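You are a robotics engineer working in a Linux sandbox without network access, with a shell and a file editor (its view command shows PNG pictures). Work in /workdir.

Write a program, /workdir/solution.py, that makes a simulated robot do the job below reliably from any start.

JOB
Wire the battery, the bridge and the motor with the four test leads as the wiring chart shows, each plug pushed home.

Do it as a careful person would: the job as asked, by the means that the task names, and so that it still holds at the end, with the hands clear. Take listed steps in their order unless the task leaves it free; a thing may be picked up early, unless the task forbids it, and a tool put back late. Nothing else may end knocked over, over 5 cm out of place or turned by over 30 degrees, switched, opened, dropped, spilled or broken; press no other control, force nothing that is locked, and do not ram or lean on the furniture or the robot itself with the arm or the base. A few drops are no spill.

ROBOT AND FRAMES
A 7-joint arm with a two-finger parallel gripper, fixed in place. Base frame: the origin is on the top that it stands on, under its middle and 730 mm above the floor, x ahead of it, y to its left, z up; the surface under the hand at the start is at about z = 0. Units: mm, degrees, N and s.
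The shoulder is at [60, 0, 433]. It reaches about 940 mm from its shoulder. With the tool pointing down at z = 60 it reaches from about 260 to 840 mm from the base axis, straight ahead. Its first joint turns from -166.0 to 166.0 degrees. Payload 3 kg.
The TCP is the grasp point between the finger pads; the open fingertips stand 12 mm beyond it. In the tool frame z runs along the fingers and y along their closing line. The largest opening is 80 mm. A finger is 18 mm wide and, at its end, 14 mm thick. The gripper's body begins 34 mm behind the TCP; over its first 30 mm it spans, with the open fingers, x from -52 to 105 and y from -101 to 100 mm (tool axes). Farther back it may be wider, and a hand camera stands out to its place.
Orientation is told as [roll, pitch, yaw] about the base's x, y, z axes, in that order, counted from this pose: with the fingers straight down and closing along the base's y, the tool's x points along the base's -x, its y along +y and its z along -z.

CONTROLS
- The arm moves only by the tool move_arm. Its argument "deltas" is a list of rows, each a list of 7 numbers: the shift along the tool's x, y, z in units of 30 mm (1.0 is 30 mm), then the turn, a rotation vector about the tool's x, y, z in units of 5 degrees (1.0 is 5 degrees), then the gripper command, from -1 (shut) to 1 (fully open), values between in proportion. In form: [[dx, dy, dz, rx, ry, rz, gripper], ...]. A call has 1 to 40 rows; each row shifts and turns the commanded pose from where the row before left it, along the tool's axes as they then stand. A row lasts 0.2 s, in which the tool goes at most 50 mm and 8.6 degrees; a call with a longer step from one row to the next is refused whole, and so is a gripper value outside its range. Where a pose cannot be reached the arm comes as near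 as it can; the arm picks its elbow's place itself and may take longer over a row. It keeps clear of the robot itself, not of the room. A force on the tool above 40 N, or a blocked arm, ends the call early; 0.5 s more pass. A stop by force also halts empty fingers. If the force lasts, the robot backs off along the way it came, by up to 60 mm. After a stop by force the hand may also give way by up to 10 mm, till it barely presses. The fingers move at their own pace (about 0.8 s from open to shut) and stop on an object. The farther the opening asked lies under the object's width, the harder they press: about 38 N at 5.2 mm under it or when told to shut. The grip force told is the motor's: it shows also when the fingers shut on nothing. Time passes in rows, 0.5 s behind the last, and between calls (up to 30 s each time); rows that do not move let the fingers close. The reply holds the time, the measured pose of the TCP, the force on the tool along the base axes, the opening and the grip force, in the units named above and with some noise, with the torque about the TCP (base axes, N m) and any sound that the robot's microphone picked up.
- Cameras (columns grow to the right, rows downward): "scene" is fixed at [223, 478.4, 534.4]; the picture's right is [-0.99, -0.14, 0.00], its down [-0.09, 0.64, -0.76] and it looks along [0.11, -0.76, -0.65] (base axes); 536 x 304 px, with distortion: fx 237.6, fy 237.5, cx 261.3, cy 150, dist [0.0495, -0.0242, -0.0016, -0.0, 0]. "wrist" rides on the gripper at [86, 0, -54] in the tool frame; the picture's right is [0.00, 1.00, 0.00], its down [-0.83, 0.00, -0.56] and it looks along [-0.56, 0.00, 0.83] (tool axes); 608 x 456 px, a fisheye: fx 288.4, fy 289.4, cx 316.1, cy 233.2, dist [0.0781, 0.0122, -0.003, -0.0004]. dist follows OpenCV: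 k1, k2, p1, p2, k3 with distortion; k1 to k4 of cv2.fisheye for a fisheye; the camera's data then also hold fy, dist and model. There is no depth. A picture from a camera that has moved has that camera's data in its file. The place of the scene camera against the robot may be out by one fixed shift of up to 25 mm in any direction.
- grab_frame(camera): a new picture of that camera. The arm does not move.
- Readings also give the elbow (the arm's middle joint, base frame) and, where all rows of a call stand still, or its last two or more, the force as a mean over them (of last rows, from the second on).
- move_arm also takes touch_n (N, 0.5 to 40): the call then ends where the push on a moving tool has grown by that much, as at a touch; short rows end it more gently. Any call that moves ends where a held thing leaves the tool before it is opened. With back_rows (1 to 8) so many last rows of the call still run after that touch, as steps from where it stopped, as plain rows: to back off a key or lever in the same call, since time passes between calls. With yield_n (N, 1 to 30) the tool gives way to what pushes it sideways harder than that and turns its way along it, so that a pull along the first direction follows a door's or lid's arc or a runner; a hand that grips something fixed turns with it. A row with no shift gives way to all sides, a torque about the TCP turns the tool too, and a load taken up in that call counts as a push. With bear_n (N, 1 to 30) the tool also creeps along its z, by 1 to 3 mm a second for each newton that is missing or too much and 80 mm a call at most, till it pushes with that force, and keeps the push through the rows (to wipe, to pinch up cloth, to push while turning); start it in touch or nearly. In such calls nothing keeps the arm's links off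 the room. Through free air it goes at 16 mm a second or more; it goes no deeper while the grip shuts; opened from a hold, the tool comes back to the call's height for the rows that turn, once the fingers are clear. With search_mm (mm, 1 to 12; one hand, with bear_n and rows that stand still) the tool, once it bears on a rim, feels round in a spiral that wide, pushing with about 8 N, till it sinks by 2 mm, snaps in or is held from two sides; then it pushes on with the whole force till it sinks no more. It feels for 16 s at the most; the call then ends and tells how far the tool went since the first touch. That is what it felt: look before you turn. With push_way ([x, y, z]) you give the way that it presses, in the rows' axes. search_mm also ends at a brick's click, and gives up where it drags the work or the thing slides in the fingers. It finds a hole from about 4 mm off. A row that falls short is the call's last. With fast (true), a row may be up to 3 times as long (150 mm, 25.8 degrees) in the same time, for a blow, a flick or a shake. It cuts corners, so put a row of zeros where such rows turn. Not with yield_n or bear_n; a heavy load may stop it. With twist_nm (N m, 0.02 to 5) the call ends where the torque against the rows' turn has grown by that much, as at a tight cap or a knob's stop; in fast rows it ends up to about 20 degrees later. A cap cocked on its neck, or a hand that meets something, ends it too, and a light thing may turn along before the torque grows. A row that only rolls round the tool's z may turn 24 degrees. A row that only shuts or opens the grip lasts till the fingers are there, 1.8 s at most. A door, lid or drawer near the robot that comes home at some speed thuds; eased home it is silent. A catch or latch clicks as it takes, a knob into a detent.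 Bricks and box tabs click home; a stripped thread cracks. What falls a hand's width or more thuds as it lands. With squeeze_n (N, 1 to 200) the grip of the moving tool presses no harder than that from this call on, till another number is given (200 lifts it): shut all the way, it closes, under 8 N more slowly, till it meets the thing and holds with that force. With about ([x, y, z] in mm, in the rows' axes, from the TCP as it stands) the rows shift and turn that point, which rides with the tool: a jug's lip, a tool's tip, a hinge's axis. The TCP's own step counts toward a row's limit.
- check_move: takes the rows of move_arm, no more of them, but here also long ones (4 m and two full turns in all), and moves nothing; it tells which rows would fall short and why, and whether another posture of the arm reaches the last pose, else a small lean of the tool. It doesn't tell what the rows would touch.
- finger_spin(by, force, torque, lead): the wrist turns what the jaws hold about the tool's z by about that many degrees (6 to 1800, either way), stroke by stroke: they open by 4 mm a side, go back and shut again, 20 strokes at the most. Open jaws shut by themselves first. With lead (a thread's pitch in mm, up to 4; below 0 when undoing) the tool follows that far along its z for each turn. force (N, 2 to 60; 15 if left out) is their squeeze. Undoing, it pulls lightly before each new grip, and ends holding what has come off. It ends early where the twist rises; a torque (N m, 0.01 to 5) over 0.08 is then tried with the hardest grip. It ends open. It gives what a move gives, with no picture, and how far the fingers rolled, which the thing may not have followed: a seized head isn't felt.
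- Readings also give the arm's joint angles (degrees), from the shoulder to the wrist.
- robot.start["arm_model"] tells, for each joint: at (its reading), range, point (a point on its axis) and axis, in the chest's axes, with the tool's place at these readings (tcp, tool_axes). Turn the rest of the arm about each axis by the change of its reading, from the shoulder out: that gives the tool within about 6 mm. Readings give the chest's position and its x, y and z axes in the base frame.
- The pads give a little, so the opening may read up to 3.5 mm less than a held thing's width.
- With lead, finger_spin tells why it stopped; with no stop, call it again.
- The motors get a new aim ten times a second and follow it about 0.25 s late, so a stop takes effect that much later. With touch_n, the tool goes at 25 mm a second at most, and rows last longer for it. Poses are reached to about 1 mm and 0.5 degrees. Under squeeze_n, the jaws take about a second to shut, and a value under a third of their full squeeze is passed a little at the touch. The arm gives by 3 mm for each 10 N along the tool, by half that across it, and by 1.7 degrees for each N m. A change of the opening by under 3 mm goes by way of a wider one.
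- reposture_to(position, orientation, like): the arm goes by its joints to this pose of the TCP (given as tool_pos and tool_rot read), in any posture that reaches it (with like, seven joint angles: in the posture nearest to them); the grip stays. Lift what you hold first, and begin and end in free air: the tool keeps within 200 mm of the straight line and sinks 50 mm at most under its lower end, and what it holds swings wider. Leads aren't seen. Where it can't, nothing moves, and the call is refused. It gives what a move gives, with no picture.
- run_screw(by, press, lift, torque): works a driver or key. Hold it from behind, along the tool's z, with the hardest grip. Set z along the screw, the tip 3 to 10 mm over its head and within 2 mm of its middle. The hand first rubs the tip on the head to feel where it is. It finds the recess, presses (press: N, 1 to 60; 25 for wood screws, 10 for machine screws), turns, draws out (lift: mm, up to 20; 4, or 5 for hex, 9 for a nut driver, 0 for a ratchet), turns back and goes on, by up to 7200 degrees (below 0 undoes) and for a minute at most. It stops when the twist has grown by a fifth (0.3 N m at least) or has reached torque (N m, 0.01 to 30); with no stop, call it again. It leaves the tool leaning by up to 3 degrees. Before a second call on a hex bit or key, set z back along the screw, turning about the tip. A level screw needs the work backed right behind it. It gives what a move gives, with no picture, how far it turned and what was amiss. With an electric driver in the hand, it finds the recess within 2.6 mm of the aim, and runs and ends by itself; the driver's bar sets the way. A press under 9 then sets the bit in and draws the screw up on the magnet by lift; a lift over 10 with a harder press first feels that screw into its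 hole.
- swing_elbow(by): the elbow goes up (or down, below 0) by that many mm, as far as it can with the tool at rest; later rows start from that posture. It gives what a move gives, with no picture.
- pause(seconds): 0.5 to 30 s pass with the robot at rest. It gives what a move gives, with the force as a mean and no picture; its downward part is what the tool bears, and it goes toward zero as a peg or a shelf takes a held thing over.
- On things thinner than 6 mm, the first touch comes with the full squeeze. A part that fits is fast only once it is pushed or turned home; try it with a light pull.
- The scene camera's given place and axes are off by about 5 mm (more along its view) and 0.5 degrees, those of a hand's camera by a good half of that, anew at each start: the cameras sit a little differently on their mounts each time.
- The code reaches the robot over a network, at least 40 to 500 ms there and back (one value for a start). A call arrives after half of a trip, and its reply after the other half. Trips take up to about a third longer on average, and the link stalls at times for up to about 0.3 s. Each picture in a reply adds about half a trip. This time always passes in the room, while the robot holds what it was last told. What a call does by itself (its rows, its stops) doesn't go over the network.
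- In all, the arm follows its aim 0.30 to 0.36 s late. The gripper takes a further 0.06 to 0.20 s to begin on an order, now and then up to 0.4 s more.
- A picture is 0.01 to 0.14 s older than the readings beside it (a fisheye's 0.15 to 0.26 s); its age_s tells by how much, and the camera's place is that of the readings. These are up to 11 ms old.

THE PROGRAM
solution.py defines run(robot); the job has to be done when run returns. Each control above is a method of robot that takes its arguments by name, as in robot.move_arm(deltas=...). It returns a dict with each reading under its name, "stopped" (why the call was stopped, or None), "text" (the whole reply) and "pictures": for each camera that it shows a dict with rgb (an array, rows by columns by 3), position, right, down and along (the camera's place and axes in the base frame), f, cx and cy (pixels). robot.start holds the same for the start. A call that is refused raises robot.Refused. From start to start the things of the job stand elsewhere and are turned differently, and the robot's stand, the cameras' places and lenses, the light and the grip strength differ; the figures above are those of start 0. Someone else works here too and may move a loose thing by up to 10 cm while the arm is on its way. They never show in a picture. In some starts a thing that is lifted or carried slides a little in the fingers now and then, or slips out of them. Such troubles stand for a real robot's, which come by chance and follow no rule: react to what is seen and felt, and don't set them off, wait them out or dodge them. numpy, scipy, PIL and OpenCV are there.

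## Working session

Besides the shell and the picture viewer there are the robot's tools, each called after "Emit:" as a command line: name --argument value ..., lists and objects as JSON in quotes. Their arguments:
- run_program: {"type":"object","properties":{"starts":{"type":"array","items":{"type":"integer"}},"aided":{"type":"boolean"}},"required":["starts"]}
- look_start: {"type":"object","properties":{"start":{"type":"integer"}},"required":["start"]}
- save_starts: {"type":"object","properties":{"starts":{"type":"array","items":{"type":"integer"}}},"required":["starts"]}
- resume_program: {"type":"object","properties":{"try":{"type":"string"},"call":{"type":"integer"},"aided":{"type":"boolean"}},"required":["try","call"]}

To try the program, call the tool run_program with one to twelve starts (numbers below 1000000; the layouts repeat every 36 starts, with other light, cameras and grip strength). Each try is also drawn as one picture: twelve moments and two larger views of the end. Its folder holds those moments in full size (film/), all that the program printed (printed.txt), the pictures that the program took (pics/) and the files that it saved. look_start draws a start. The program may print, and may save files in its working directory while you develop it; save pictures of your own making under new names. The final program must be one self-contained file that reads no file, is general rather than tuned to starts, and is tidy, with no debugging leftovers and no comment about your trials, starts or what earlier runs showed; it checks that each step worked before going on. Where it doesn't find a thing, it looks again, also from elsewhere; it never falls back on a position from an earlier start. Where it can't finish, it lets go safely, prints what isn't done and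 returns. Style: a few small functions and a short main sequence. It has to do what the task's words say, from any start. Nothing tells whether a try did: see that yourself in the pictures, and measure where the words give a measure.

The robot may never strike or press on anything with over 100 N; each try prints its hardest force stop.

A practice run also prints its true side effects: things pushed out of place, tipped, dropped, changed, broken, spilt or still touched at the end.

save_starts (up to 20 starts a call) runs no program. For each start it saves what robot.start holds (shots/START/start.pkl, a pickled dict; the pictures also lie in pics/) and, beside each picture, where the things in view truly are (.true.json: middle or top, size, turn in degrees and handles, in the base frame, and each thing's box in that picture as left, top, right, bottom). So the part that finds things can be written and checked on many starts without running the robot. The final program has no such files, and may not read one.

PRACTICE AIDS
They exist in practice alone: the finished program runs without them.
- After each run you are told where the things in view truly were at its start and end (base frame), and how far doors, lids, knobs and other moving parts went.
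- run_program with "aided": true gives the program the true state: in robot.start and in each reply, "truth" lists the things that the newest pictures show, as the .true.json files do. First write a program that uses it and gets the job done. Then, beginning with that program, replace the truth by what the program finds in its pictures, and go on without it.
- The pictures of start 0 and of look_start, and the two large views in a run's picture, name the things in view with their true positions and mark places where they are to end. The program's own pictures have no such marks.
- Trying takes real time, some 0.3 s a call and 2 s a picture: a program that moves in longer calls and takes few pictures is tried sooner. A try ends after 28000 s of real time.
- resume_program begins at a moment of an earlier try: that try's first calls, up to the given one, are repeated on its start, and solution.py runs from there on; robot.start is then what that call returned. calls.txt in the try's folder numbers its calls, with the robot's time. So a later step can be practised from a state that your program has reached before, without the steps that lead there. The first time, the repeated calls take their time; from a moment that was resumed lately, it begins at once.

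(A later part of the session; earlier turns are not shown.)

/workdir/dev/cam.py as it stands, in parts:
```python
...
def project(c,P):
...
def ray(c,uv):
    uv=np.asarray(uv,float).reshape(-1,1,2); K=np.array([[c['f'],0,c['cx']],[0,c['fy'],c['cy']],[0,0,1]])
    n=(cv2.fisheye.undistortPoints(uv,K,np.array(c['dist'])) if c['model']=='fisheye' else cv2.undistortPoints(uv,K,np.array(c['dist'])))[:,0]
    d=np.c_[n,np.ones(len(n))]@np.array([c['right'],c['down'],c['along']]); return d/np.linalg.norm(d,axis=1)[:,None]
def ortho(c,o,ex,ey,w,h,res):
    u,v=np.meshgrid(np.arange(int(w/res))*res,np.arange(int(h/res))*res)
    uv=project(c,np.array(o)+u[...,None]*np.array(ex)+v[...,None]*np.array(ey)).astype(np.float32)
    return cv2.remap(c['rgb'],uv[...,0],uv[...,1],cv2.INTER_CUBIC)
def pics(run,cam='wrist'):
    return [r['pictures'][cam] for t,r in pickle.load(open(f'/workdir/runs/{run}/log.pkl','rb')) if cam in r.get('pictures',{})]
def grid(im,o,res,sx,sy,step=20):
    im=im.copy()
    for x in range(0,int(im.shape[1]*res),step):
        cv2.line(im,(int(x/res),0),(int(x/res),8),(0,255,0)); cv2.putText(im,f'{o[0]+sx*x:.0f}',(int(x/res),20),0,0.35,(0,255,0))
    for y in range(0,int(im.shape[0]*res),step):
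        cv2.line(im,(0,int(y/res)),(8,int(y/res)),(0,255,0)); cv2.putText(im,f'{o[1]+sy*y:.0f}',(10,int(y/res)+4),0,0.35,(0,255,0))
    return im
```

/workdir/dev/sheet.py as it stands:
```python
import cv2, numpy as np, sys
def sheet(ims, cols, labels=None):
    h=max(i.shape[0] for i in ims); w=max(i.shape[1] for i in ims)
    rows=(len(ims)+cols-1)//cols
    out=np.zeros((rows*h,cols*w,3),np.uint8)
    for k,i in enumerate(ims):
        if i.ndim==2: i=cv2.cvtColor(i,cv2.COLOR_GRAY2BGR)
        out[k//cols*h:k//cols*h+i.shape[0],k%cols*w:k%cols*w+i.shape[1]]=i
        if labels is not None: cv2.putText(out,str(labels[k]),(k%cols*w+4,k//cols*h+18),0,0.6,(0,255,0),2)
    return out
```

Emit:
run_program --starts '[2,7,29,13,5,35]'

```text
start 2: the program ran to its end; ended at 6 s after 5 calls; force stops 1, the hardest at 40 N; side effects: none; picture: runs/006_start2/film.png
truly, at the start (base frame, mm): red test lead middle [269.0, -238.0, 2.0]; red test plug middle [383.0, -282.0, 6.0], turned -102.0 degrees; red test plug middle [391.0, -241.0, 6.0], turned -102.0 degrees; black test lead middle [274.0, -19.0, 2.0]; black test plug middle [347.0, -118.0, 6.0], turned -134.0 degrees; black test plug middle [376.0, -88.0, 6.0], turned -134.0 degrees; blue test lead middle [469.0, -456.0, 2.0]; blue test plug middle [421.0, -344.0, 6.0], turned 13.0 degrees; blue test plug middle [462.0, -334.0, 6.0], turned 13.0 degrees; yellow test lead middle [538.0, -305.0, 2.0]; yellow test plug middle [441.0, -230.0, 6.0], turned 43.0 degrees; yellow test plug middle [471.0, -201.0, 6.0], turned 43.0 degrees; wiring chart middle [681.0, -33.0, 133.0], turned -48.0 degrees
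truly, at the end (base frame, mm): red test lead middle [269.0, -238.0, 2.0]; red test plug middle [383.0, -282.0, 6.0], turned -102.0 degrees; red test plug middle [391.0, -241.0, 6.0], turned -102.0 degrees; black test lead middle [274.0, -19.0, 2.0]; black test plug middle [347.0, -118.0, 6.0], turned -134.0 degrees; black test plug middle [376.0, -88.0, 6.0], turned -134.0 degrees; blue test lead middle [469.0, -456.0, 2.0]; blue test plug middle [421.0, -344.0, 6.0], turned 13.0 degrees; blue test plug middle [462.0, -334.0, 6.0], turned 13.0 degrees; yellow test lead middle [538.0, -305.0, 2.0]; yellow test plug middle [441.0, -230.0, 6.0], turned 43.0 degrees; yellow test plug middle [471.0, -201.0, 6.0], turned 43.0 degrees; wiring chart middle [681.0, -33.0, 133.0], turned -48.0 degrees
go 1.5 [470.6, 118.4, 399.6] [0.0, 0.0, 0.0] F [0.9, 0.7, 0.6] w 80.0 0.0 [13.3, -18.6, 2.7, 143.6, 1.0, 55.0, 15.3] None []
[[ 19.   -4.7   3.1 129.4 -22.9  59.6 -71.5]] [1.67355945e-13]
rep 4.5 [540.7, 138.1, 399.7] [0.2, 20.1, 106.2] F [-0.1, -0.3, 0.1] w 80.0 0.0 [20.7, -4.6, 1.4, 129.2, -23.1, 59.9, -71.5] None []
[[ 54.   -4.7   3.1 129.4 -22.9  59.6 -71.5]] [2.16211741e-13]
rep 5.8 [532.5, 164.7, 399.9] [0.0, 19.9, 109.2] F [-1.0, 0.7, -1.2] w 80.0 0.1 [22.2, -4.7, 3.0, 129.4, -22.9, 59.5, -71.7] the force on the tool passed its limit at 40 N (the readings are from after the stop); the commanded pose is now the measured one []
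clock: 5.8
tool_pos: [532.5, 164.7, 399.9]
tool_rot: [0.0, 19.9, 109.2]
wrist_force: [-1.0, 0.7, -1.2]
ft_torque: [0.01, -0.05, -0.01]
width: 80.0
gripper_force: 0.1
joint angles: [22.2, -4.7, 3.0, 129.4, -22.9, 59.5, -71.7]
elbow: [110.2, 23.9, 754.4]
chest position: [0.0, 0.1, 433.0]
chest axes: [[1.0, 0.0, 0.0], [0.0, 1.0, 0.0], [0.0, 0.0, 1.0]]
stops so far: 1, the hardest at 40 N
stopped: the force on the tool passed its limit at 40 N (the readings are from after the stop); the commanded pose is now the measured one

start 7: the program crashed; ended at 1 s after 2 calls; force stops 0; side effects: none; picture: runs/006_start7/film.png
truly, at the start (base frame, mm): red test lead middle [-23.0, 256.0, 3.0]; red test plug middle [81.0, 325.0, 6.0], turned -44.0 degrees; red test plug middle [49.0, 352.0, 6.0], turned -47.0 degrees; black test lead middle [30.0, 343.0, 2.0]; black test plug middle [106.0, 442.0, 6.0], turned -24.0 degrees; black test plug middle [65.0, 457.0, 6.0], turned -33.0 degrees; blue test lead middle [341.0, 665.0, 4.0]; blue test plug middle [339.0, 543.0, 6.0], turned 169.0 degrees; blue test plug middle [298.0, 550.0, 6.0], turned 169.0 degrees; yellow test lead middle [308.0, 607.0, 2.0]; yellow test plug middle [193.0, 564.0, 6.0], turned 101.0 degrees; yellow test plug middle [185.0, 606.0, 6.0], turned 101.0 degrees; wiring chart middle [-56.0, 759.0, 133.0], turned 45.0 degrees
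truly, at the end (base frame, mm): red test lead middle [-23.0, 256.0, 3.0]; red test plug middle [81.0, 325.0, 6.0], turned -44.0 degrees; red test plug middle [49.0, 352.0, 6.0], turned -47.0 degrees; black test lead middle [30.0, 343.0, 2.0]; black test plug middle [106.0, 442.0, 6.0], turned -24.0 degrees; black test plug middle [65.0, 457.0, 6.0], turned -33.0 degrees; blue test lead middle [341.0, 665.0, 4.0]; blue test plug middle [339.0, 543.0, 6.0], turned 169.0 degrees; blue test plug middle [298.0, 550.0, 6.0], turned 169.0 degrees; yellow test lead middle [308.0, 607.0, 2.0]; yellow test plug middle [193.0, 564.0, 6.0], turned 101.0 degrees; yellow test plug middle [185.0, 606.0, 6.0], turned 101.0 degrees
go 1.3 [-276.3, 487.6, 398.8] [0.1, 0.1, 0.1] F [0.9, -0.3, 0.0] w 80.2 0.3 [15.3, -47.7, 92.0, 108.1, 49.5, 76.4, 92.8] None []
[[127.5  -4.8   3.1 129.4 -22.9  59.6 -71.6]] [2.33675524e-13]
Traceback (most recent call last):
  File "solution.py", line 61, in run
    r=b.note(robot.reposture_to(position=[float(v) for v in P],orientation=rpy(R),like=[float(v) for v in q[0]]),'rep');
             ~~~~~~~~~~~~~~~~~~^^^^^^^^^^^^^^^^^^^^^^^^^^^^^^^^^^^^^^^^^^^^^^^^^^^^^^^^^^^^^^^^^^^^^^^^^^^^^^^^^
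Refused: it found no way there; nothing moved

start 29: the program ran to its end; ended at 6 s after 5 calls; force stops 0; side effects: none; picture: runs/006_start29/film.png
truly, at the start (base frame, mm): red test lead middle [156.0, -268.0, 2.0]; red test plug middle [169.0, -390.0, 6.0], turned -164.0 degrees; red test plug middle [210.0, -378.0, 6.0], turned -164.0 degrees; black test lead middle [289.0, -217.0, 2.0]; black test plug middle [270.0, -336.0, 6.0], turned 176.0 degrees; black test plug middle [312.0, -339.0, 6.0], turned 176.0 degrees; blue test lead middle [90.0, -573.0, 2.0]; blue test plug middle [118.0, -454.0, 6.0], turned -23.0 degrees; blue test plug middle [157.0, -471.0, 6.0], turned -23.0 degrees; yellow test lead middle [261.0, -702.0, 2.0]; yellow test plug middle [264.0, -580.0, 6.0], turned -11.0 degrees; yellow test plug middle [306.0, -588.0, 6.0], turned -11.0 degrees
truly, at the end (base frame, mm): red test lead middle [156.0, -268.0, 2.0]; red test plug middle [169.0, -390.0, 6.0], turned -164.0 degrees; red test plug middle [210.0, -378.0, 6.0], turned -164.0 degrees; black test lead middle [289.0, -217.0, 2.0]; black test plug middle [270.0, -336.0, 6.0], turned 176.0 degrees; black test plug middle [312.0, -339.0, 6.0], turned 176.0 degrees; blue test lead middle [90.0, -573.0, 2.0]; blue test plug middle [118.0, -454.0, 6.0], turned -23.0 degrees; blue test plug middle [157.0, -471.0, 6.0], turned -23.0 degrees; yellow test lead middle [261.0, -702.0, 2.0]; yellow test plug middle [264.0, -580.0, 6.0], turned -11.0 degrees; yellow test plug middle [306.0, -588.0, 6.0], turned -11.0 degrees
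go 1.2 [-77.5, -444.6, 399.6] [0.0, 0.0, 0.1] F [0.3, 0.2, -1.0] w 80.0 0.0 [-105.6, -11.9, -1.6, 136.9, -0.4, 55.0, -106.9] None []
[[-104.3   -4.7    3.1  129.4  -22.9   59.6  -71.5]] [1.22876672e-13]
rep 3.1 [-87.6, -477.2, 399.9] [0.0, 20.1, -17.3] F [-0.8, 0.3, -0.9] w 80.0 0.1 [-106.1, -4.8, 4.9, 129.4, -22.8, 59.6, -71.4] None []
[[-69.3  -4.7   3.1 129.4 -22.9  59.6 -71.5]] [1.77965166e-13]
rep 5.6 [213.4, -475.7, 400.3] [-0.2, 19.9, 17.6] F [-0.6, 0.3, -0.3] w 80.0 0.1 [-73.4, -4.9, 7.2, 129.5, -22.5, 59.3, -71.6] None []
clock: 5.6
tool_pos: [213.4, -475.7, 400.3]
tool_rot: [-0.2, 19.9, 17.6]
wrist_force: [-0.6, 0.3, -0.3]
ft_torque: [-0.01, -0.03, 0.0]
width: 80.0
gripper_force: 0.1
joint angles: [-73.4, -4.9, 7.2, 129.5, -22.5, 59.3, -71.6]
elbow: [86.8, -49.3, 753.4]
chest position: [0.1, -0.1, 433.0]
chest axes: [[1.0, 0.0001, 0.0], [-0.0001, 1.0, 0.0], [0.0, 0.0, 1.0]]

start 13: the program ran to its end; ended at 6 s after 5 calls; force stops 0; side effects: none; picture: runs/006_start13/film.png
truly, at the start (base frame, mm): red test lead middle [276.0, -136.0, 2.0]; red test plug middle [376.0, -207.0, 6.0], turned -116.0 degrees; red test plug middle [394.0, -169.0, 6.0], turned -116.0 degrees; black test lead middle [331.0, 8.0, 2.0]; black test plug middle [433.0, -61.0, 6.0], turned -114.0 degrees; black test plug middle [450.0, -23.0, 6.0], turned -114.0 degrees; blue test lead middle [505.0, -348.0, 2.0]; blue test plug middle [439.0, -245.0, 6.0], turned 23.0 degrees; blue test plug middle [478.0, -229.0, 6.0], turned 23.0 degrees; yellow test lead middle [539.0, -276.0, 2.0]; yellow test plug middle [485.0, -165.0, 6.0], turned 16.0 degrees; yellow test plug middle [526.0, -154.0, 6.0], turned 16.0 degrees
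truly, at the end (base frame, mm): red test lead middle [276.0, -136.0, 2.0]; red test plug middle [376.0, -207.0, 6.0], turned -116.0 degrees; red test plug middle [394.0, -169.0, 6.0], turned -116.0 degrees; black test lead middle [331.0, 8.0, 2.0]; black test plug middle [433.0, -61.0, 6.0], turned -114.0 degrees; black test plug middle [450.0, -23.0, 6.0], turned -114.0 degrees; blue test lead middle [505.0, -348.0, 2.0]; blue test plug middle [439.0, -245.0, 6.0], turned 23.0 degrees; blue test plug middle [478.0, -229.0, 6.0], turned 23.0 degrees; yellow test lead middle [539.0, -276.0, 2.0]; yellow test plug middle [485.0, -165.0, 6.0], turned 16.0 degrees; yellow test plug middle [526.0, -154.0, 6.0], turned 16.0 degrees; wiring chart middle [738.0, 72.0, 133.0], turned -45.0 degrees
go 1.1 [439.3, -205.9, 400.4] [0.0, -0.1, 0.0] F [-0.3, -1.6, -0.4] w 79.9 0.0 [8.2, -22.0, -35.3, 142.4, -15.0, 56.7, -16.7] None []
[[-25.6  -4.7   3.1 129.4 -22.9  59.6 -71.5]] [2.27744955e-13]
rep 3.3 [499.0, -238.4, 400.1] [-0.1, 19.9, 61.5] F [0.2, -0.3, -0.2] w 79.9 0.1 [-23.3, -4.9, 0.8, 129.5, -23.0, 59.5, -71.5] None []
[[  9.4  -4.7   3.1 129.4 -22.9  59.6 -71.5]] [4.30808454e-13]
rep 6.3 [556.9, 55.6, 399.8] [-0.1, 20.0, 96.4] F [0.8, -0.8, -0.2] w 79.9 0.0 [7.0, -4.8, 5.3, 129.5, -22.8, 59.4, -71.7] None []
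clock: 6.3
tool_pos: [556.9, 55.6, 399.8]
tool_rot: [-0.1, 20.0, 96.4]
wrist_force: [0.8, -0.8, -0.2]
ft_torque: [0.04, 0.0, -0.02]
width: 79.9
gripper_force: 0.0
joint angles: [7.0, -4.8, 5.3, 129.5, -22.8, 59.4, -71.7]
elbow: [111.5, 12.7, 755.1]
chest position: [-0.1, -0.1, 433.0]
chest axes: [[1.0, 0.0, 0.0], [0.0, 1.0, 0.0], [0.0, 0.0, 1.0]]

start 5: the program ran to its end; ended at 7 s after 5 calls; force stops 0; side effects: none; picture: runs/006_start5/film.png
truly, at the start (base frame, mm): red test lead middle [329.0, 14.0, 2.0]; red test plug middle [415.0, -73.0, 6.0], turned -126.0 degrees; red test plug middle [439.0, -39.0, 6.0], turned -126.0 degrees; black test lead middle [296.0, 86.0, 3.0]; black test plug middle [411.0, 51.0, 6.0], turned -102.0 degrees; black test plug middle [419.0, 92.0, 6.0], turned -102.0 degrees; blue test lead middle [685.0, -112.0, 2.0]; blue test plug middle [569.0, -72.0, 6.0], turned 61.0 degrees; blue test plug middle [589.0, -35.0, 6.0], turned 61.0 degrees; yellow test lead middle [634.0, 27.0, 2.0]; yellow test plug middle [514.0, 5.0, 6.0], turned 90.0 degrees; yellow test plug middle [513.0, 47.0, 6.0], turned 90.0 degrees; wiring chart middle [501.0, 367.0, 133.0], turned 1.0 degrees
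truly, at the end (base frame, mm): red test lead middle [329.0, 14.0, 2.0]; red test plug middle [415.0, -73.0, 6.0], turned -126.0 degrees; red test plug middle [439.0, -39.0, 6.0], turned -126.0 degrees; black test lead middle [296.0, 86.0, 3.0]; black test plug middle [411.0, 51.0, 6.0], turned -102.0 degrees; black test plug middle [419.0, 92.0, 6.0], turned -102.0 degrees; blue test lead middle [685.0, -112.0, 2.0]; blue test plug middle [569.0, -72.0, 6.0], turned 61.0 degrees; blue test plug middle [589.0, -35.0, 6.0], turned 61.0 degrees; yellow test lead middle [634.0, 27.0, 2.0]; yellow test plug middle [514.0, 5.0, 6.0], turned 90.0 degrees; yellow test plug middle [513.0, 47.0, 6.0], turned 90.0 degrees
go 1.4 [438.0, 209.3, 399.6] [0.0, 0.0, -0.1] F [-0.7, -0.1, -0.3] w 79.8 0.0 [26.5, -17.8, 2.4, 142.8, 0.9, 55.0, 28.3] None []
[[ 32.   -4.7   3.1 129.4 -22.9  59.6 -71.5]] [2.48300253e-13]
rep 4.8 [497.0, 243.2, 399.8] [-0.1, 19.9, 118.9] F [0.6, -0.4, 0.5] w 79.8 0.0 [34.2, -4.8, 0.9, 129.5, -23.0, 59.5, -71.4] None []
[[ -3.   -4.7   3.1 129.4 -22.9  59.6 -71.5]] [1.02329525e-12]
rep 7.1 [556.7, -52.3, 400.2] [0.1, 20.1, 84.2] F [0.2, -0.2, -0.4] w 79.8 0.1 [0.8, -4.8, -0.6, 129.4, -23.4, 59.8, -71.4] None []
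clock: 7.1
tool_pos: [556.7, -52.3, 400.2]
tool_rot: [0.1, 20.1, 84.2]
wrist_force: [0.2, -0.2, -0.4]
ft_torque: [0.01, 0.01, 0.05]
width: 79.8
gripper_force: 0.1
joint angles: [0.8, -4.8, -0.6, 129.4, -23.4, 59.8, -71.4]
elbow: [119.3, -0.8, 756.6]
chest position: [0.0, -0.0, 432.9]
chest axes: [[1.0, -0.0001, 0.0], [0.0001, 1.0, 0.0], [0.0, 0.0, 1.0]]

start 35: the program crashed; ended at 2 s after 2 calls; force stops 0; side effects: none; picture: runs/006_start35/film.png
truly, at the start (base frame, mm): red test lead middle [81.0, 417.0, 7.0]; red test plug middle [200.0, 437.0, 6.0], turned -71.0 degrees; red test plug middle [187.0, 477.0, 6.0], turned -71.0 degrees; black test lead middle [16.0, 344.0, 2.0]; black test plug middle [79.0, 450.0, 6.0], turned -20.0 degrees; black test plug middle [39.0, 465.0, 6.0], turned -20.0 degrees; blue test lead middle [365.0, 649.0, 2.0]; blue test plug middle [331.0, 532.0, 6.0], turned 154.0 degrees; blue test plug middle [294.0, 550.0, 6.0], turned 154.0 degrees; yellow test lead middle [256.0, 701.0, 2.0]; yellow test plug middle [196.0, 610.0, 6.0], turned 159.0 degrees; yellow test plug middle [156.0, 625.0, 6.0], turned 159.0 degrees
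truly, at the end (base frame, mm): red test lead middle [81.0, 417.0, 7.0]; red test plug middle [200.0, 437.0, 6.0], turned -71.0 degrees; red test plug middle [187.0, 477.0, 6.0], turned -71.0 degrees; black test lead middle [16.0, 344.0, 2.0]; black test plug middle [79.0, 450.0, 6.0], turned -20.0 degrees; black test plug middle [39.0, 465.0, 6.0], turned -20.0 degrees; blue test lead middle [365.0, 649.0, 2.0]; blue test plug middle [331.0, 532.0, 6.0], turned 154.0 degrees; blue test plug middle [294.0, 550.0, 6.0], turned 154.0 degrees; yellow test lead middle [256.0, 701.0, 2.0]; yellow test plug middle [196.0, 610.0, 6.0], turned 159.0 degrees; yellow test plug middle [156.0, 625.0, 6.0], turned 159.0 degrees
go 1.4 [-83.9, 325.3, 400.1] [0.1, 0.0, 0.0] F [-0.4, 0.2, -0.1] w 79.9 0.1 [52.0, -58.0, 55.1, 151.4, 45.7, 76.4, 75.8] None []
[[116.8  -4.7   3.1 129.4 -22.9  59.6 -71.5]] [2.75563861e-13]
Traceback (most recent call last):
  File "solution.py", line 61, in run
    r=b.note(robot.reposture_to(position=[float(v) for v in P],orientation=rpy(R),like=[float(v) for v in q[0]]),'rep');
             ~~~~~~~~~~~~~~~~~~^^^^^^^^^^^^^^^^^^^^^^^^^^^^^^^^^^^^^^^^^^^^^^^^^^^^^^^^^^^^^^^^^^^^^^^^^^^^^^^^^
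Refused: it found no way there; nothing moved
```

```bash
cd /workdir/dev; python3 -c "
from cam import *
from sheet import *
import glob
ims=[]
for s in (2,29,13,5):
    ims+= [c['rgb'][...,::-1] for c in pics(f'006_start{s}')]
ims.append(cv2.resize(cv2.imread(sorted(glob.glob('../runs/006_start2/film/*'))[-1]),(608,456)))
cv2.imwrite('a.png',sheet(ims,3))
"
```

```text
(no output)
```

View /workdir/dev/a.png

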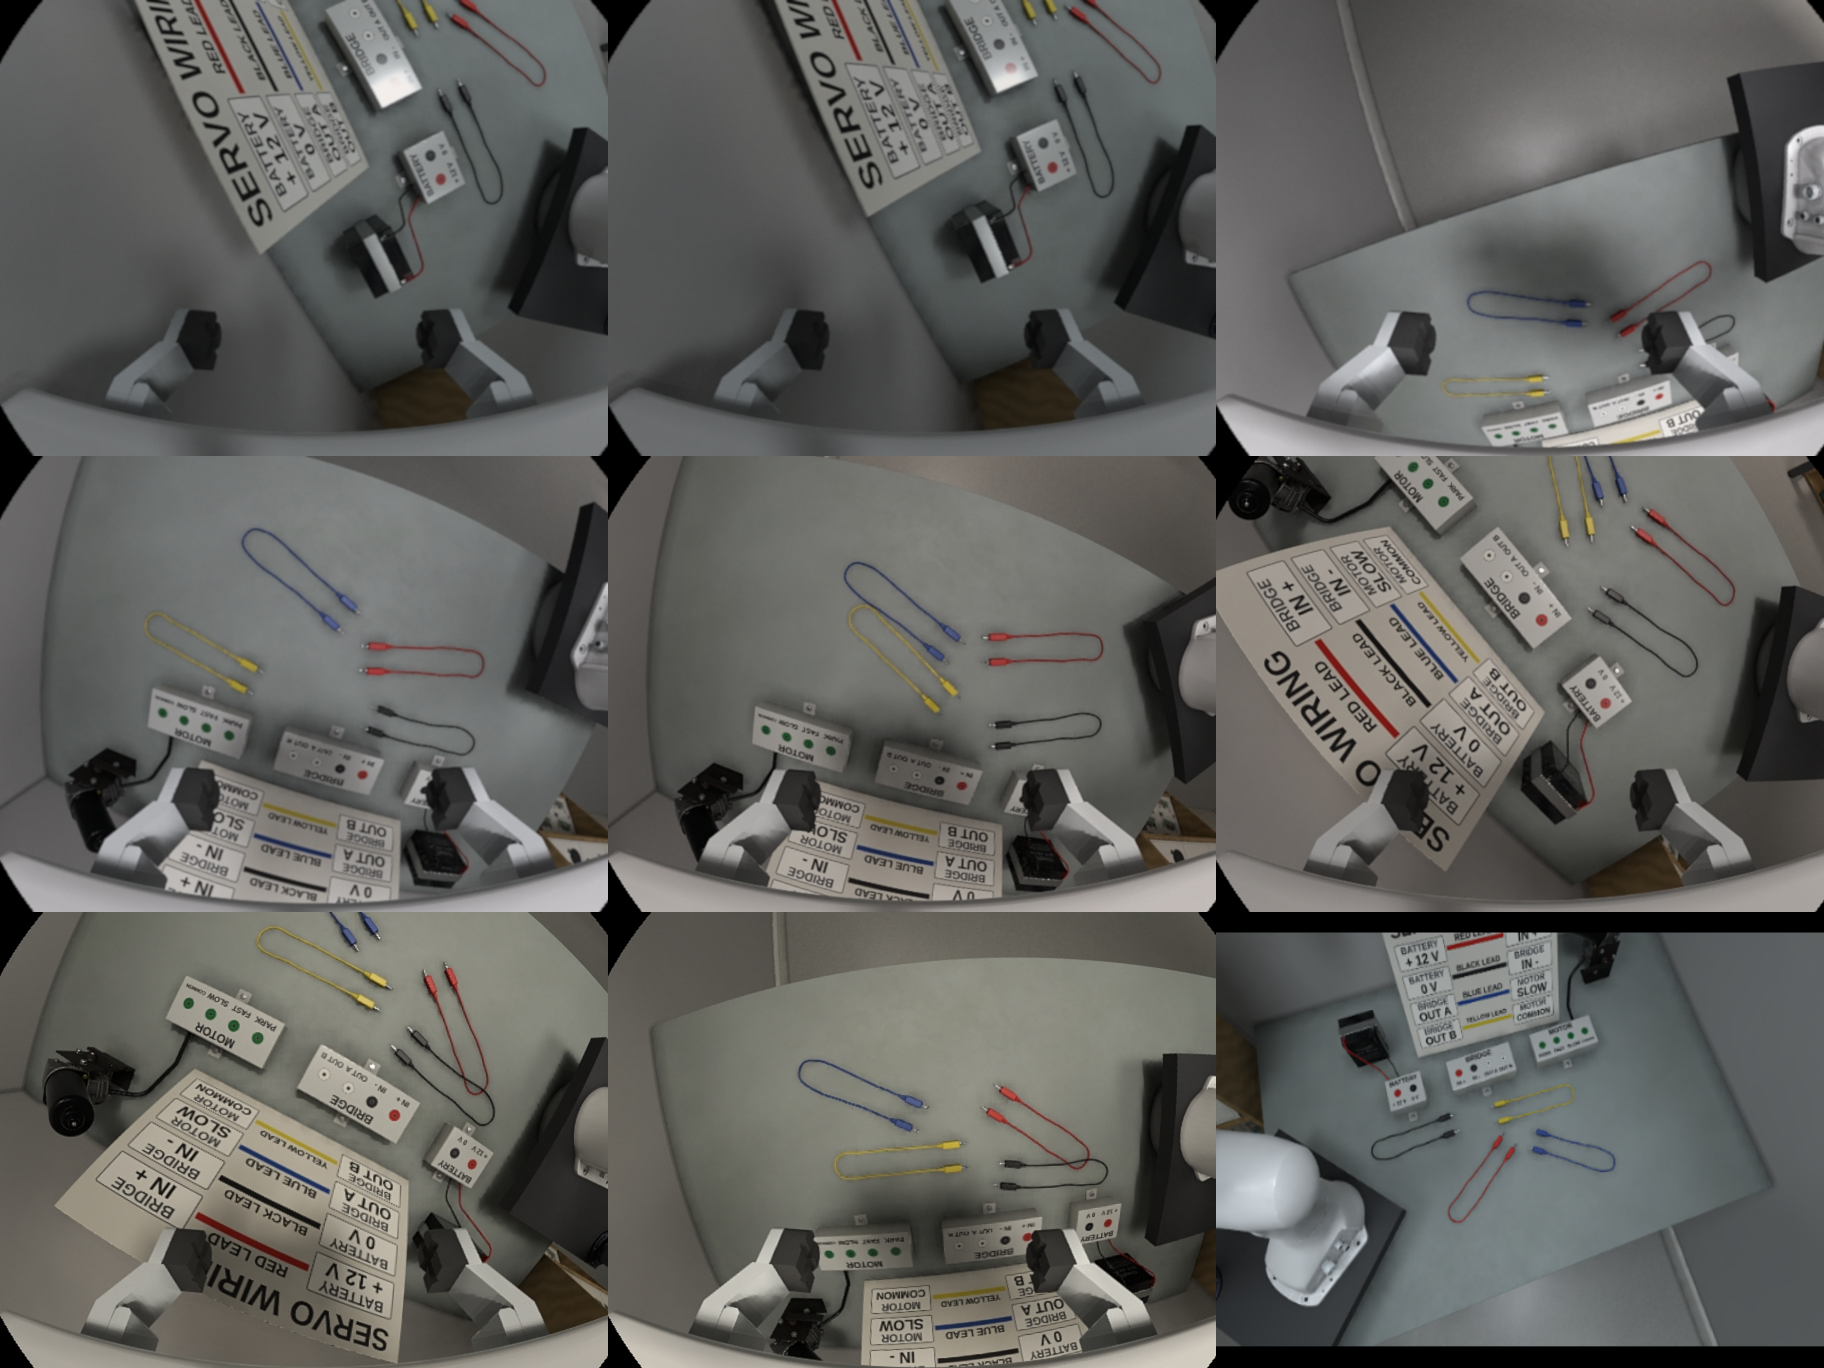

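View /workdir/runs/006_start7/film.png

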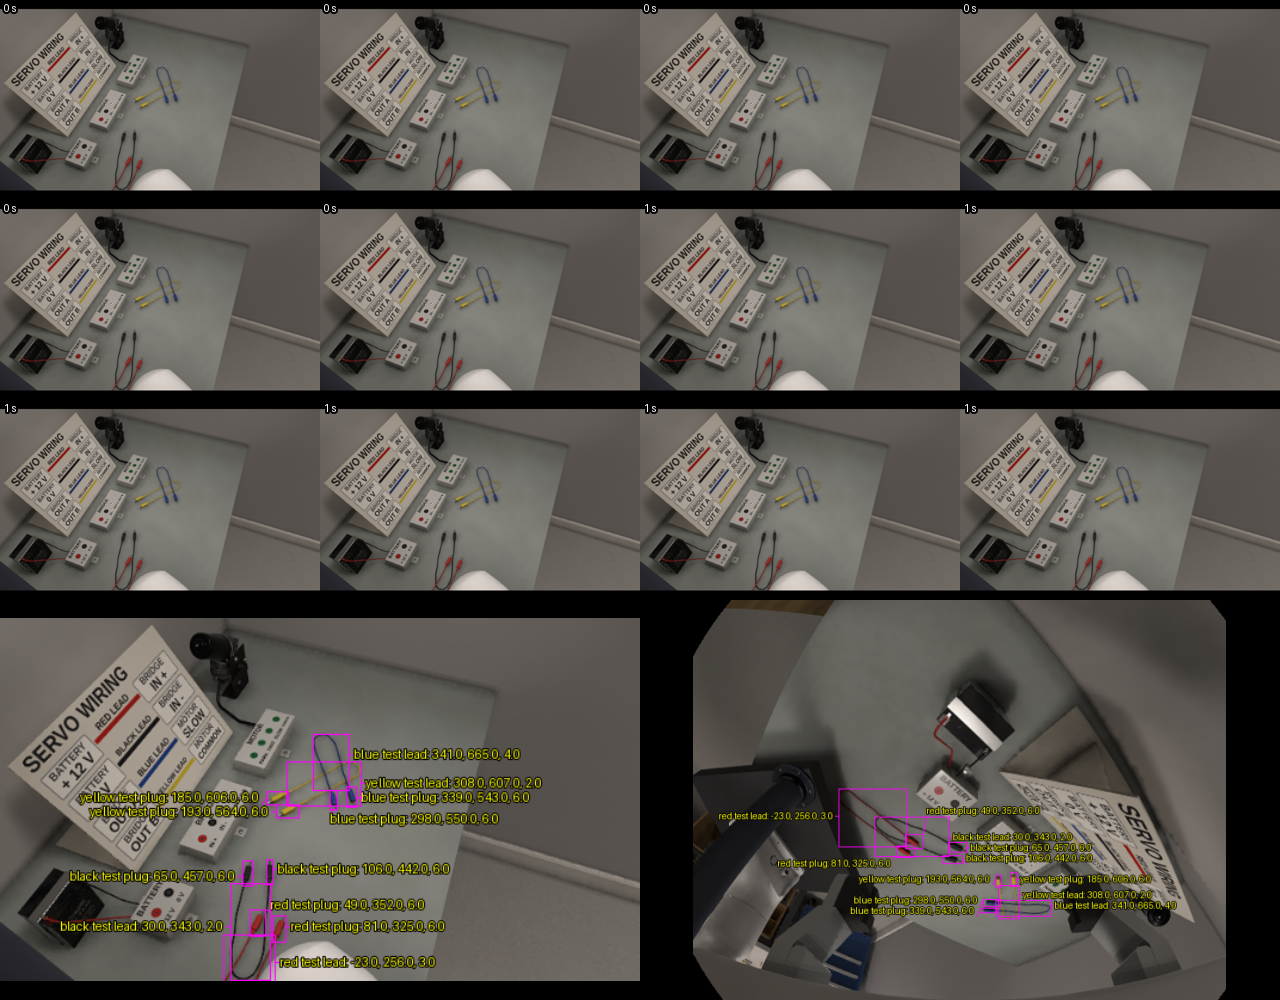

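```bash
cd /workdir/dev; python3 -c "
from cam import *
from sheet import *
ims=[]
for s,c in ((0,'scene'),(7,'wrist'),(8,'scene'),(30,'scene'),(15,'scene'),(12,'scene')):
    p=pickle.load(open(f'../shots/{s}/start.pkl','rb'))['pictures'][c]
    ims.append(grid(ortho(p,[-300,300,100],[1,0,0],[0,-1,0],600,600,1.5),[-300,300],1.5,1,-1,50))
cv2.imwrite('a.png',(255*(sheet(ims,3)[...,::-1]/255)**0.6).astype(np.uint8))
P=pics('006_start5')
def tri(cs,uvs):
    A=np.zeros((3,3));b=np.zeros(3)
    for c,uv in zip(cs,uvs):
        d=ray(c,uv)[0];M=np.eye(3)-np.outer(d,d);A+=M;b+=M@c['position']
    return np.linalg.solve(A,b)
def on(c,uv,z):
    d=ray(c,uv)[0]; return (c['position']+d*(z-c['position'][2])/d[2]).round()
print('chart bottom',on(P[0],(196,1070-912),0),on(P[0],(411,1190-912),0),'top',on(P[0],(55,1206-912),265),on(P[0],(398,1362-912),265))
print('sockets',on(P[0],(394,1115-912),40),on(P[0],(188,1003-912),40),on(P[0],(472,1164-912),40))
print('table edge',on(P[0],(30,1090-912),0),on(P[0],(42,930-912),0),on(P[0],(500,1250-912),0),on(P[1],(655-608,1025-912),0))
"
```

```text
chart bottom [712. 278.   0.] [273. 285.   0.] top [711. 428. 265.] [287. 421. 265.]
sockets [390. 184.  40.] [758. 183.  40.] [221. 185.  40.]
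table edge [1076.  489.    0.] [1201.  166.    0.] [ -6. 307.   0.] [1086. -303.    0.]
```

View /workdir/dev/a.png

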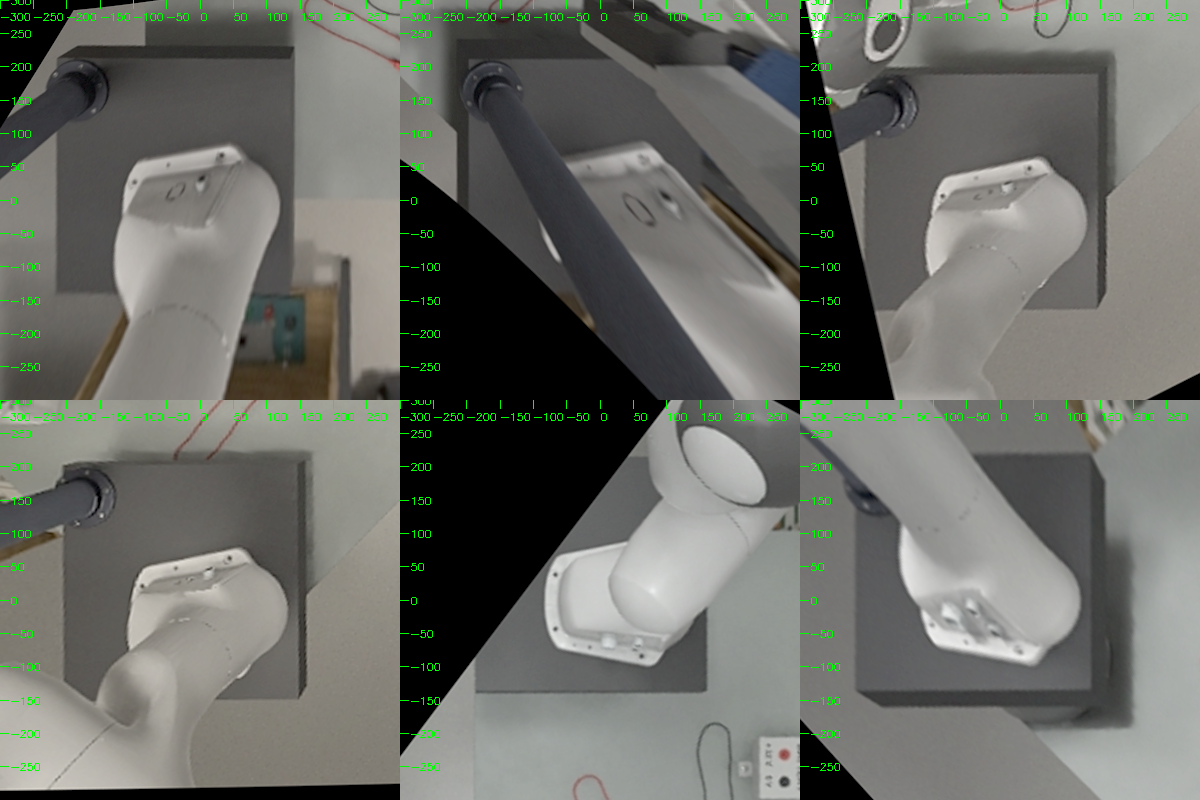

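```bash
cd /workdir/dev; cat > sock.py <<'E'
from cam import *
from scipy import ndimage as ndi
PITCH,TOP=42.,40.
def top_view(c,centre,half,res,z,yaw=0):
    a=np.arange(-half,half+res/2,res); x,y=np.meshgrid(a,a,indexing='ij')
    P=np.stack([centre[0]+x,centre[1]+y,np.full_like(x,z)],-1)
    uv=project(c,P).astype(np.float32)
    v=P-c['position']; uv[v@c['along']<0.45*np.linalg.norm(v,axis=-1)]=-9
    return np.log(cv2.remap(c['rgb'].astype(np.float32),uv[...,0],uv[...,1],cv2.INTER_LINEAR)+12),P
def spots(img,res):
    return cv2.GaussianBlur(img,(0,0),4/res)-cv2.GaussianBlur(img,(0,0),12/res)
def peaks(m,P,thr,n=40):
    idx=np.argwhere((m==ndi.maximum_filter(m,7))&(m>thr)); idx=idx[np.argsort(-m[tuple(idx.T)])][:n]
    return P[tuple(idx.T)][:,:2]
def find_motor(c):
    L,P=top_view(c,(100,0),950,2.5,TOP)
    S=spots(L,2.5); g=np.minimum(S[...,1]-S[...,0],2*(S[...,1]-S[...,2])); dark=-S[...,0]
    m=np.minimum(g,dark)
    best=(0,None,None)
    th=np.radians(np.arange(0,360,1.5)); U=np.c_[np.cos(th),np.sin(th)]
    for p in peaks(m,P,0.03):
      for sc in (0.94,1,1.06):
        pts=p+U[:,None]*(np.arange(7)*PITCH/2*sc)[:,None]
        v=ndi.map_coordinates(m,np.moveaxis((pts-P[0,0,:2])/2.5,-1,0),order=1)
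        s=v[:,::2].min(1)+0.2*v[:,::2].mean(1)-v[:,1::2].max(1).clip(0); k=s.argmax()
        if s[k]>best[0]: best=(s[k],pts[k,3],U[k])
    return best
if __name__=='__main__':
    import json
    for s in range(36):
        st=pickle.load(open(f'../shots/{s}/start.pkl','rb')); o=f'{s:2d}'
        for n in ('scene','wrist'):
            sc,p,u=find_motor(st['pictures'][n])
            o+=f' | {sc:.3f} '+(f'{p.round()} {np.degrees(np.arctan2(u[1],u[0]))%180:.0f}' if sc>0 else '').ljust(22)
        print(o)
    for s in (2,29,13,5):
        print(s,[(round(float(f[0]),3),f[1]) for f in map(find_motor,pics(f'006_start{s}'))])
E
time python3 sock.py
```

```text
 0 | 0.014 [690. 380.] 0          | 0.375 [692. 378.] 0         
 1 | 0.143 [697. 288.] 0          | 0.248 [684. 282.] 0         
 2 | 0.430 [ 707. -272.] 135      | 0.217 [ 688. -285.] 135     
 3 | 0.083 [ 753. -250.] 135      | 0.328 [ 733. -260.] 135     
 4 | 0.349 [ 345. -700.] 90       | 0.454 [ 332. -692.] 90      
 5 | 0.327 [702. 195.] 0          | 0.420 [697. 180.] 0         
 6 | 0.332 [678. 373.] 178        | 0.234 [694. 382.] 0         
 7 | 0.292 [203. 778.] 45         | 0.012 [163. 703.] 42        
 8 | 0.358 [222. 737.] 45         | 0.374 [223. 760.] 45        
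 9 | 0.352 [683. 242.] 0          | 0.234 [694. 228.] 0         
10 | 0.248 [702. 200.] 0          | 0.371 [692. 182.] 0         
11 | 0.439 [707. 380.] 0          | 0.343 [688. 388.] 0         
12 | 0.349 [ 732. -187.] 135      | 0.413 [ 725. -183.] 135     
13 | 0.305 [ 751. -208.] 136      | 0.394 [ 758. -223.] 135     
14 | 0.058 [718. 318.] 0          | 0.451 [694. 282.] 0         
15 | 0.337 [ 298. -704.] 90       | 0.267 [ 282. -694.] 90      
16 | 0.149 [721. 398.] 1          | 0.359 [692. 382.] 0         
17 | 0.303 [223. 765.] 45         | 0.173 [210. 755.] 45        
18 | 0.017 [604. 239.] 106        | 0.286 [684. 178.] 0         
19 | 0.056 [ 375. -664.] 90       | 0.035 [ 385. -774.] 90      
20 | 0.300 [ 723. -258.] 135      | 0.432 [ 724. -252.] 136     
21 | 0.160 [ 673. -323.] 135      | 0.396 [ 653. -323.] 135     
22 | 0.286 [235. 798.] 45         | 0.028 [244. 782.] 39        
23 | 0.257 [704. 352.] 0          | 0.420 [696. 335.] 0         
24 | 0.295 [678. 303.] 178        | 0.398 [690. 285.] 0         
25 | 0.334 [ 750. -258.] 135      | 0.405 [ 722. -255.] 135     
26 | 0.370 [683. 386.] 178        | 0.034 [646. 378.] 1         
27 | 0.151 [720. 375.] 0          | 0.318 [690. 380.] 0         
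28 | 0.338 [225. 747.] 45         | 0.343 [218. 760.] 45        
29 | 0.338 [ 378. -654.] 90       | 0.022 [ 382. -603.] 90      
30 | 0.374 [215. 760.] 45         | 0.271 [213. 745.] 45        
31 | 0.328 [680. 388.] 0          | 0.364 [688. 378.] 0         
32 | 0.302 [220. 767.] 45         | 0.002 [ 359. -286.] 57      
33 | 0.367 [ 732. -242.] 134      | 0.275 [ 723. -258.] 135     
34 | 0.158 [ 345. -728.] 90       | 0.029 [ 336. -782.] 88      
35 | 0.100 [218. 775.] 45         | 0.301 [223. 763.] 45        
2 [(0.005, array([140.68359293,  48.08005012])), (0.0, None)]
29 [(0.217, array([ 385., -643.])), (0.383, array([ 382.5, -643. ]))]
13 [(0.37, array([ 762.04772721, -222.04772721])), (0.053, array([ 732.95227279, -187.95227279]))]
5 [(0.391, array([694.5, 182.5])), (0.325, array([698., 185.]))]
real	0m19.729s
user	0m16.076s
sys	0m3.958s
```

```bash
cd /workdir; cat > dev/core.py <<'E'
import cv2
import numpy as np
from scipy import ndimage
from scipy.optimize import least_squares
from scipy.spatial.transform import Rotation as Rot

PITCH, TOP = 42.0, 40.0
UP = np.array([0.0, 0.0, 1.0])
DOWN = np.diag([-1.0, 1.0, -1.0])
LENS, SIGHT = np.array([86.0, 0.0, -54.0]), np.array([-0.56, 0.0, 0.83])


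class Trouble(Exception):
    """A step did not work."""


def turn(axis, angle):
    return Rot.from_euler(axis, angle, degrees=True).as_matrix()


def facing(heading, lean=0.0):
    """Tool axes: the camera side points along heading, and a positive lean raises it."""
    return turn("z", heading + 180) @ DOWN @ turn("y", lean)


def way(heading):
    return np.array([np.cos(np.radians(heading)), np.sin(np.radians(heading)), 0.0])


def heading_of(v):
    return np.degrees(np.arctan2(v[1], v[0]))


def wrap(angle):
    return (angle + 180) % 360 - 180


class Arm:
    def __init__(self, start):
        model, chest = start["arm_model"], np.array(start["chest axes"]).T
        self.zero, (self.low, self.high) = np.array(model["at"]), np.array(model["range"]).T
        self.points = np.array(model["point"]) @ chest.T + start["chest position"]
        self.axes = np.array(model["axis"]) @ chest.T
        self.tcp = chest @ model["tcp"] + start["chest position"]
        self.tool = chest @ np.array(model["tool_axes"]).T

    def forward(self, q):
        R, t, points, axes = np.eye(3)[None], np.zeros((1, 3)), [], []
        for j in range(7):
            points.append(np.broadcast_to(R @ self.points[j] + t, (len(q), 3)))
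            R = R @ Rot.from_rotvec(np.outer(q[:, j] - self.zero[j], self.axes[j]), degrees=True).as_matrix()
            axes.append(R @ self.axes[j])
            t = points[j] - R @ self.points[j]
        return R @ self.tcp + t, R @ self.tool, np.stack(points, 1), np.stack(axes, 1)

    def solve(self, p, R, q, steps=20):
        for _ in range(steps):
            tcp, tool, points, axes = self.forward(q)
            miss = np.c_[(p - tcp) / 300, Rot.from_matrix(R @ tool.transpose(0, 2, 1)).as_rotvec()]
            J = np.concatenate([np.cross(axes, tcp[:, None] - points) / 300, axes], 2)
            dq = (J @ np.linalg.solve(J.transpose(0, 2, 1) @ J + 1e-3 * np.eye(6), miss[..., None]))[..., 0]
            dq /= np.maximum(1, np.abs(dq).max(1, keepdims=True) / 0.5)
            q = np.clip(q + np.degrees(dq), self.low + 2, self.high - 2)
        return q, np.linalg.norm(miss, axis=1) < 0.003

    def strain(self, q):
        room = np.minimum(q - self.low, self.high - q)
        return (q[:, 2] / 45) ** 2 + (q[:, 4] / 120) ** 2 + (np.clip(1 - room / 30, 0, 1) ** 2).sum(1) * 3 + 50 * (q[:, 1] < -40)

    def posture(self, p, R):
        """The most relaxed joint angles for a pose, and their strain."""
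        bearing = heading_of(p - self.points[0])
        seeds = np.array([[bearing - q3, 30, q3, 120, q5, 30, q7] for q3 in (-40, -20, 0, 20, 40) for q5 in (-70, 0, 70) for q7 in (-160, -50, 60)], float)
        q, good = self.solve(p, R, seeds)
        strain = np.where(good, self.strain(q), np.inf)
        return q[strain.argmin()], strain.min()


class Hand:
    def __init__(self, robot):
        self.robot, self.arm = robot, Arm(robot.start)
        self.opening, self.mount = 80.0, np.zeros(6)
        self.read(robot.start)

    def read(self, reply):
        self.reply, self.q = reply, np.array(reply["joint angles"])
        self.p, self.R = np.array(reply["tool_pos"], float), turn("xyz", reply["tool_rot"]) @ DOWN
        return reply

    def rows(self, path, step=25.0):
        rows, p, R = [], self.p, self.R
        for p1, R1 in path:
            spin = Rot.from_matrix(R.T @ R1).as_rotvec(degrees=True)
            n = int(np.ceil(max(np.linalg.norm(p1 - p) / step, np.linalg.norm(spin) / 6, 1)))
            for _ in range(n):
                rows.append([*(R.T @ (p1 - p) / n / 30), *(spin / n / 5), self.opening / 40 - 1])
                R = R @ Rot.from_rotvec(spin / n, degrees=True).as_matrix()
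            p = p1
        return np.array(rows).tolist()

    def move(self, *path, step=25.0, **options):
        rows = self.rows(path, step)
        for i in range(0, len(rows), 40):
            if self.read(self.robot.move_arm(deltas=rows[i:i + 40], **options))["stopped"]:
                return False
        return True

    def reposture(self, p, R, q=None):
        q = self.arm.posture(p, R)[0] if q is None else q
        angles = Rot.from_matrix(R @ DOWN).as_euler("xyz", degrees=True)
        return self.read(self.robot.reposture_to(position=p.tolist(), orientation=angles.tolist(), like=q.tolist()))

    def look(self):
        return Picture(self.robot.grab_frame(camera="wrist")["pictures"]["wrist"], self.R, self.mount)


class Picture:
    def __init__(self, data, tool=np.eye(3), mount=np.zeros(6)):
        self.data, self.tool, self.rgb = data, tool, data["rgb"].astype(np.float32)
        self.remount(mount)

    def remount(self, mount):
        data = self.data
        self.position = data["position"] + self.tool @ mount[:3]
        self.axes = Rot.from_rotvec(mount[3:], degrees=True).as_matrix() @ np.array([data["right"], data["down"], data["along"]])
        return self

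    def project(self, points):
        data, v = self.data, (points - self.position) @ self.axes.T
        k, r = data["dist"], np.hypot(v[..., 0], v[..., 1]) + 1e-9
        t = np.minimum(np.arctan2(r, v[..., 2]), 1.2)
        if data["model"] == "fisheye":
            bent = t * np.polyval([k[3], k[2], k[1], k[0], 1], t * t)
        else:
            bent = np.tan(t) * np.polyval([k[1], k[0], 1], np.minimum(np.tan(t) ** 2, 2))
        return v[..., :2] * (bent / r)[..., None] * [data["f"], data["fy"]] + [data["cx"], data["cy"]]

    def sample(self, points):
        """Log colours at a 2-D array of points in space."""
        uv = self.project(points).astype(np.float32)
        return np.log(cv2.remap(self.rgb, uv[..., 0], uv[..., 1], cv2.INTER_LINEAR) + 12)


def patch(centre, half, step):
    x, y = np.meshgrid(*[np.arange(-half, half + step / 2, step)] * 2, indexing="ij")
    return centre + np.stack([x, y, 0 * x], -1)


def peaks(score, points, least, most=40):
    at = np.argwhere((score == ndimage.maximum_filter(score, 7)) & (score > least))
    return points[tuple(at[np.argsort(-score[tuple(at.T)])][:most].T)]


def find_motor(picture, step=2.5):
    """Score, middle and heading of the best row of four green sockets."""
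    points = patch(np.array([100, 0, TOP]), 950, step)
    view = picture.sample(points)
    r, g, b = np.moveaxis(cv2.GaussianBlur(view, (0, 0), 4 / step) - cv2.GaussianBlur(view, (0, 0), 12 / step), -1, 0)
    green = np.minimum(np.minimum(g - r, 2 * (g - b)), -r)
    ways = np.array([way(h) * scale for h in np.arange(0, 360, 1.5) for scale in (0.94, 1, 1.06)])
    best = (0.0, None, None)
    for first in peaks(green, points, 0.03):
        row = first + ways[:, None] * np.arange(7)[:, None] * PITCH / 2
        v = ndimage.map_coordinates(green, np.moveaxis((row - points[0, 0])[..., :2] / step, -1, 0), order=1)
        score = v[:, ::2].min(1) - v[:, 1::2].max(1).clip(0)
        k = score.argmax()
        if score[k] > best[0]:
            best = (score[k], row[k, 3], heading_of(ways[k] * np.sign(np.cross(ways[k], first)[2])))
    return best
E
cat > dev/wrap.py <<'E'


import pickle as _pk, time as _tm
class _Rec:
    def __init__(s, r): s.r=r; s.start=r.start; s.Refused=r.Refused; s.log=[('start',{},r.start)]; s.f=open('trace.txt','w'); s.t=_tm.time()
    def say(s,*a): print(*a,file=s.f,flush=True)
    def __getattr__(s,n):
        def call(**k):
            try: r=getattr(s.r,n)(**k)
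            except s.Refused as e:
                s.say(n,'REFUSED',e); raise
            s.log.append((n,k,r))
            o={a:b for a,b in k.items() if a not in('deltas','position','orientation','like')}
            if 'tool_pos' in r: s.say(f"{len(s.log)-1} {r['clock']} {n[:4]}{len(k.get('deltas',[])) or ''} {o or ''} {r['tool_pos']} {r['tool_rot']} F{r['wrist_force']} w{r['width']}/{r['gripper_force']:.0f} q{np.round(r['joint angles']).astype(int).tolist()} {(r['stopped'] or '')[:70]}".replace(', ',','), {a:b for a,b in r.items() if a not in s.start and 'joints allow' not in a and 'stops so' not in a} or '')
            else: s.say(len(s.log)-1,n,o or '',r['text'][:150])
            return r
        return call
_run=run
def run(robot):
    global say
    r=_Rec(robot); say=r.say
    try: _run(r)
    finally:
        r.say('real',_tm.time()-r.t)
        _pk.dump(r.log,open('log.pkl','wb'))
E
cat > dev/e1.py <<'E'

def run(robot):
    hand=Hand(robot)
    sc,m,h=max((find_motor(Picture(d)) for d in robot.start['pictures'].values()),key=lambda f:f[0])
    say(sc,m,h)
    T=lambda x,y,z: m*[1,1,0]+turn('z',h)@[x,y,z]
    hand.move((hand.p*[1,1,0]+380*UP,hand.R),(T(-240,-150,380),hand.R),step=40)
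    for x,y,hd,lean,d in [(-240,-60,-90,15,350),(-450,0,-60,0,230),(-300,-40,0,0,260),(-240,0,-90,-20,230),(-240,-100,-90,34,230),(-180,-40,-180,0,260),(0,0,-120,0,220),(-200,0,-90,0,150)]:
        R=facing(h+hd,lean); p=T(x,y,TOP)-R@(LENS+SIGHT*d)
        say(hand.arm.posture(p,R))
        hand.reposture(p,R); hand.look()
E
cat dev/core.py dev/e1.py dev/wrap.py > solution.py
```

```text
(no output)
```

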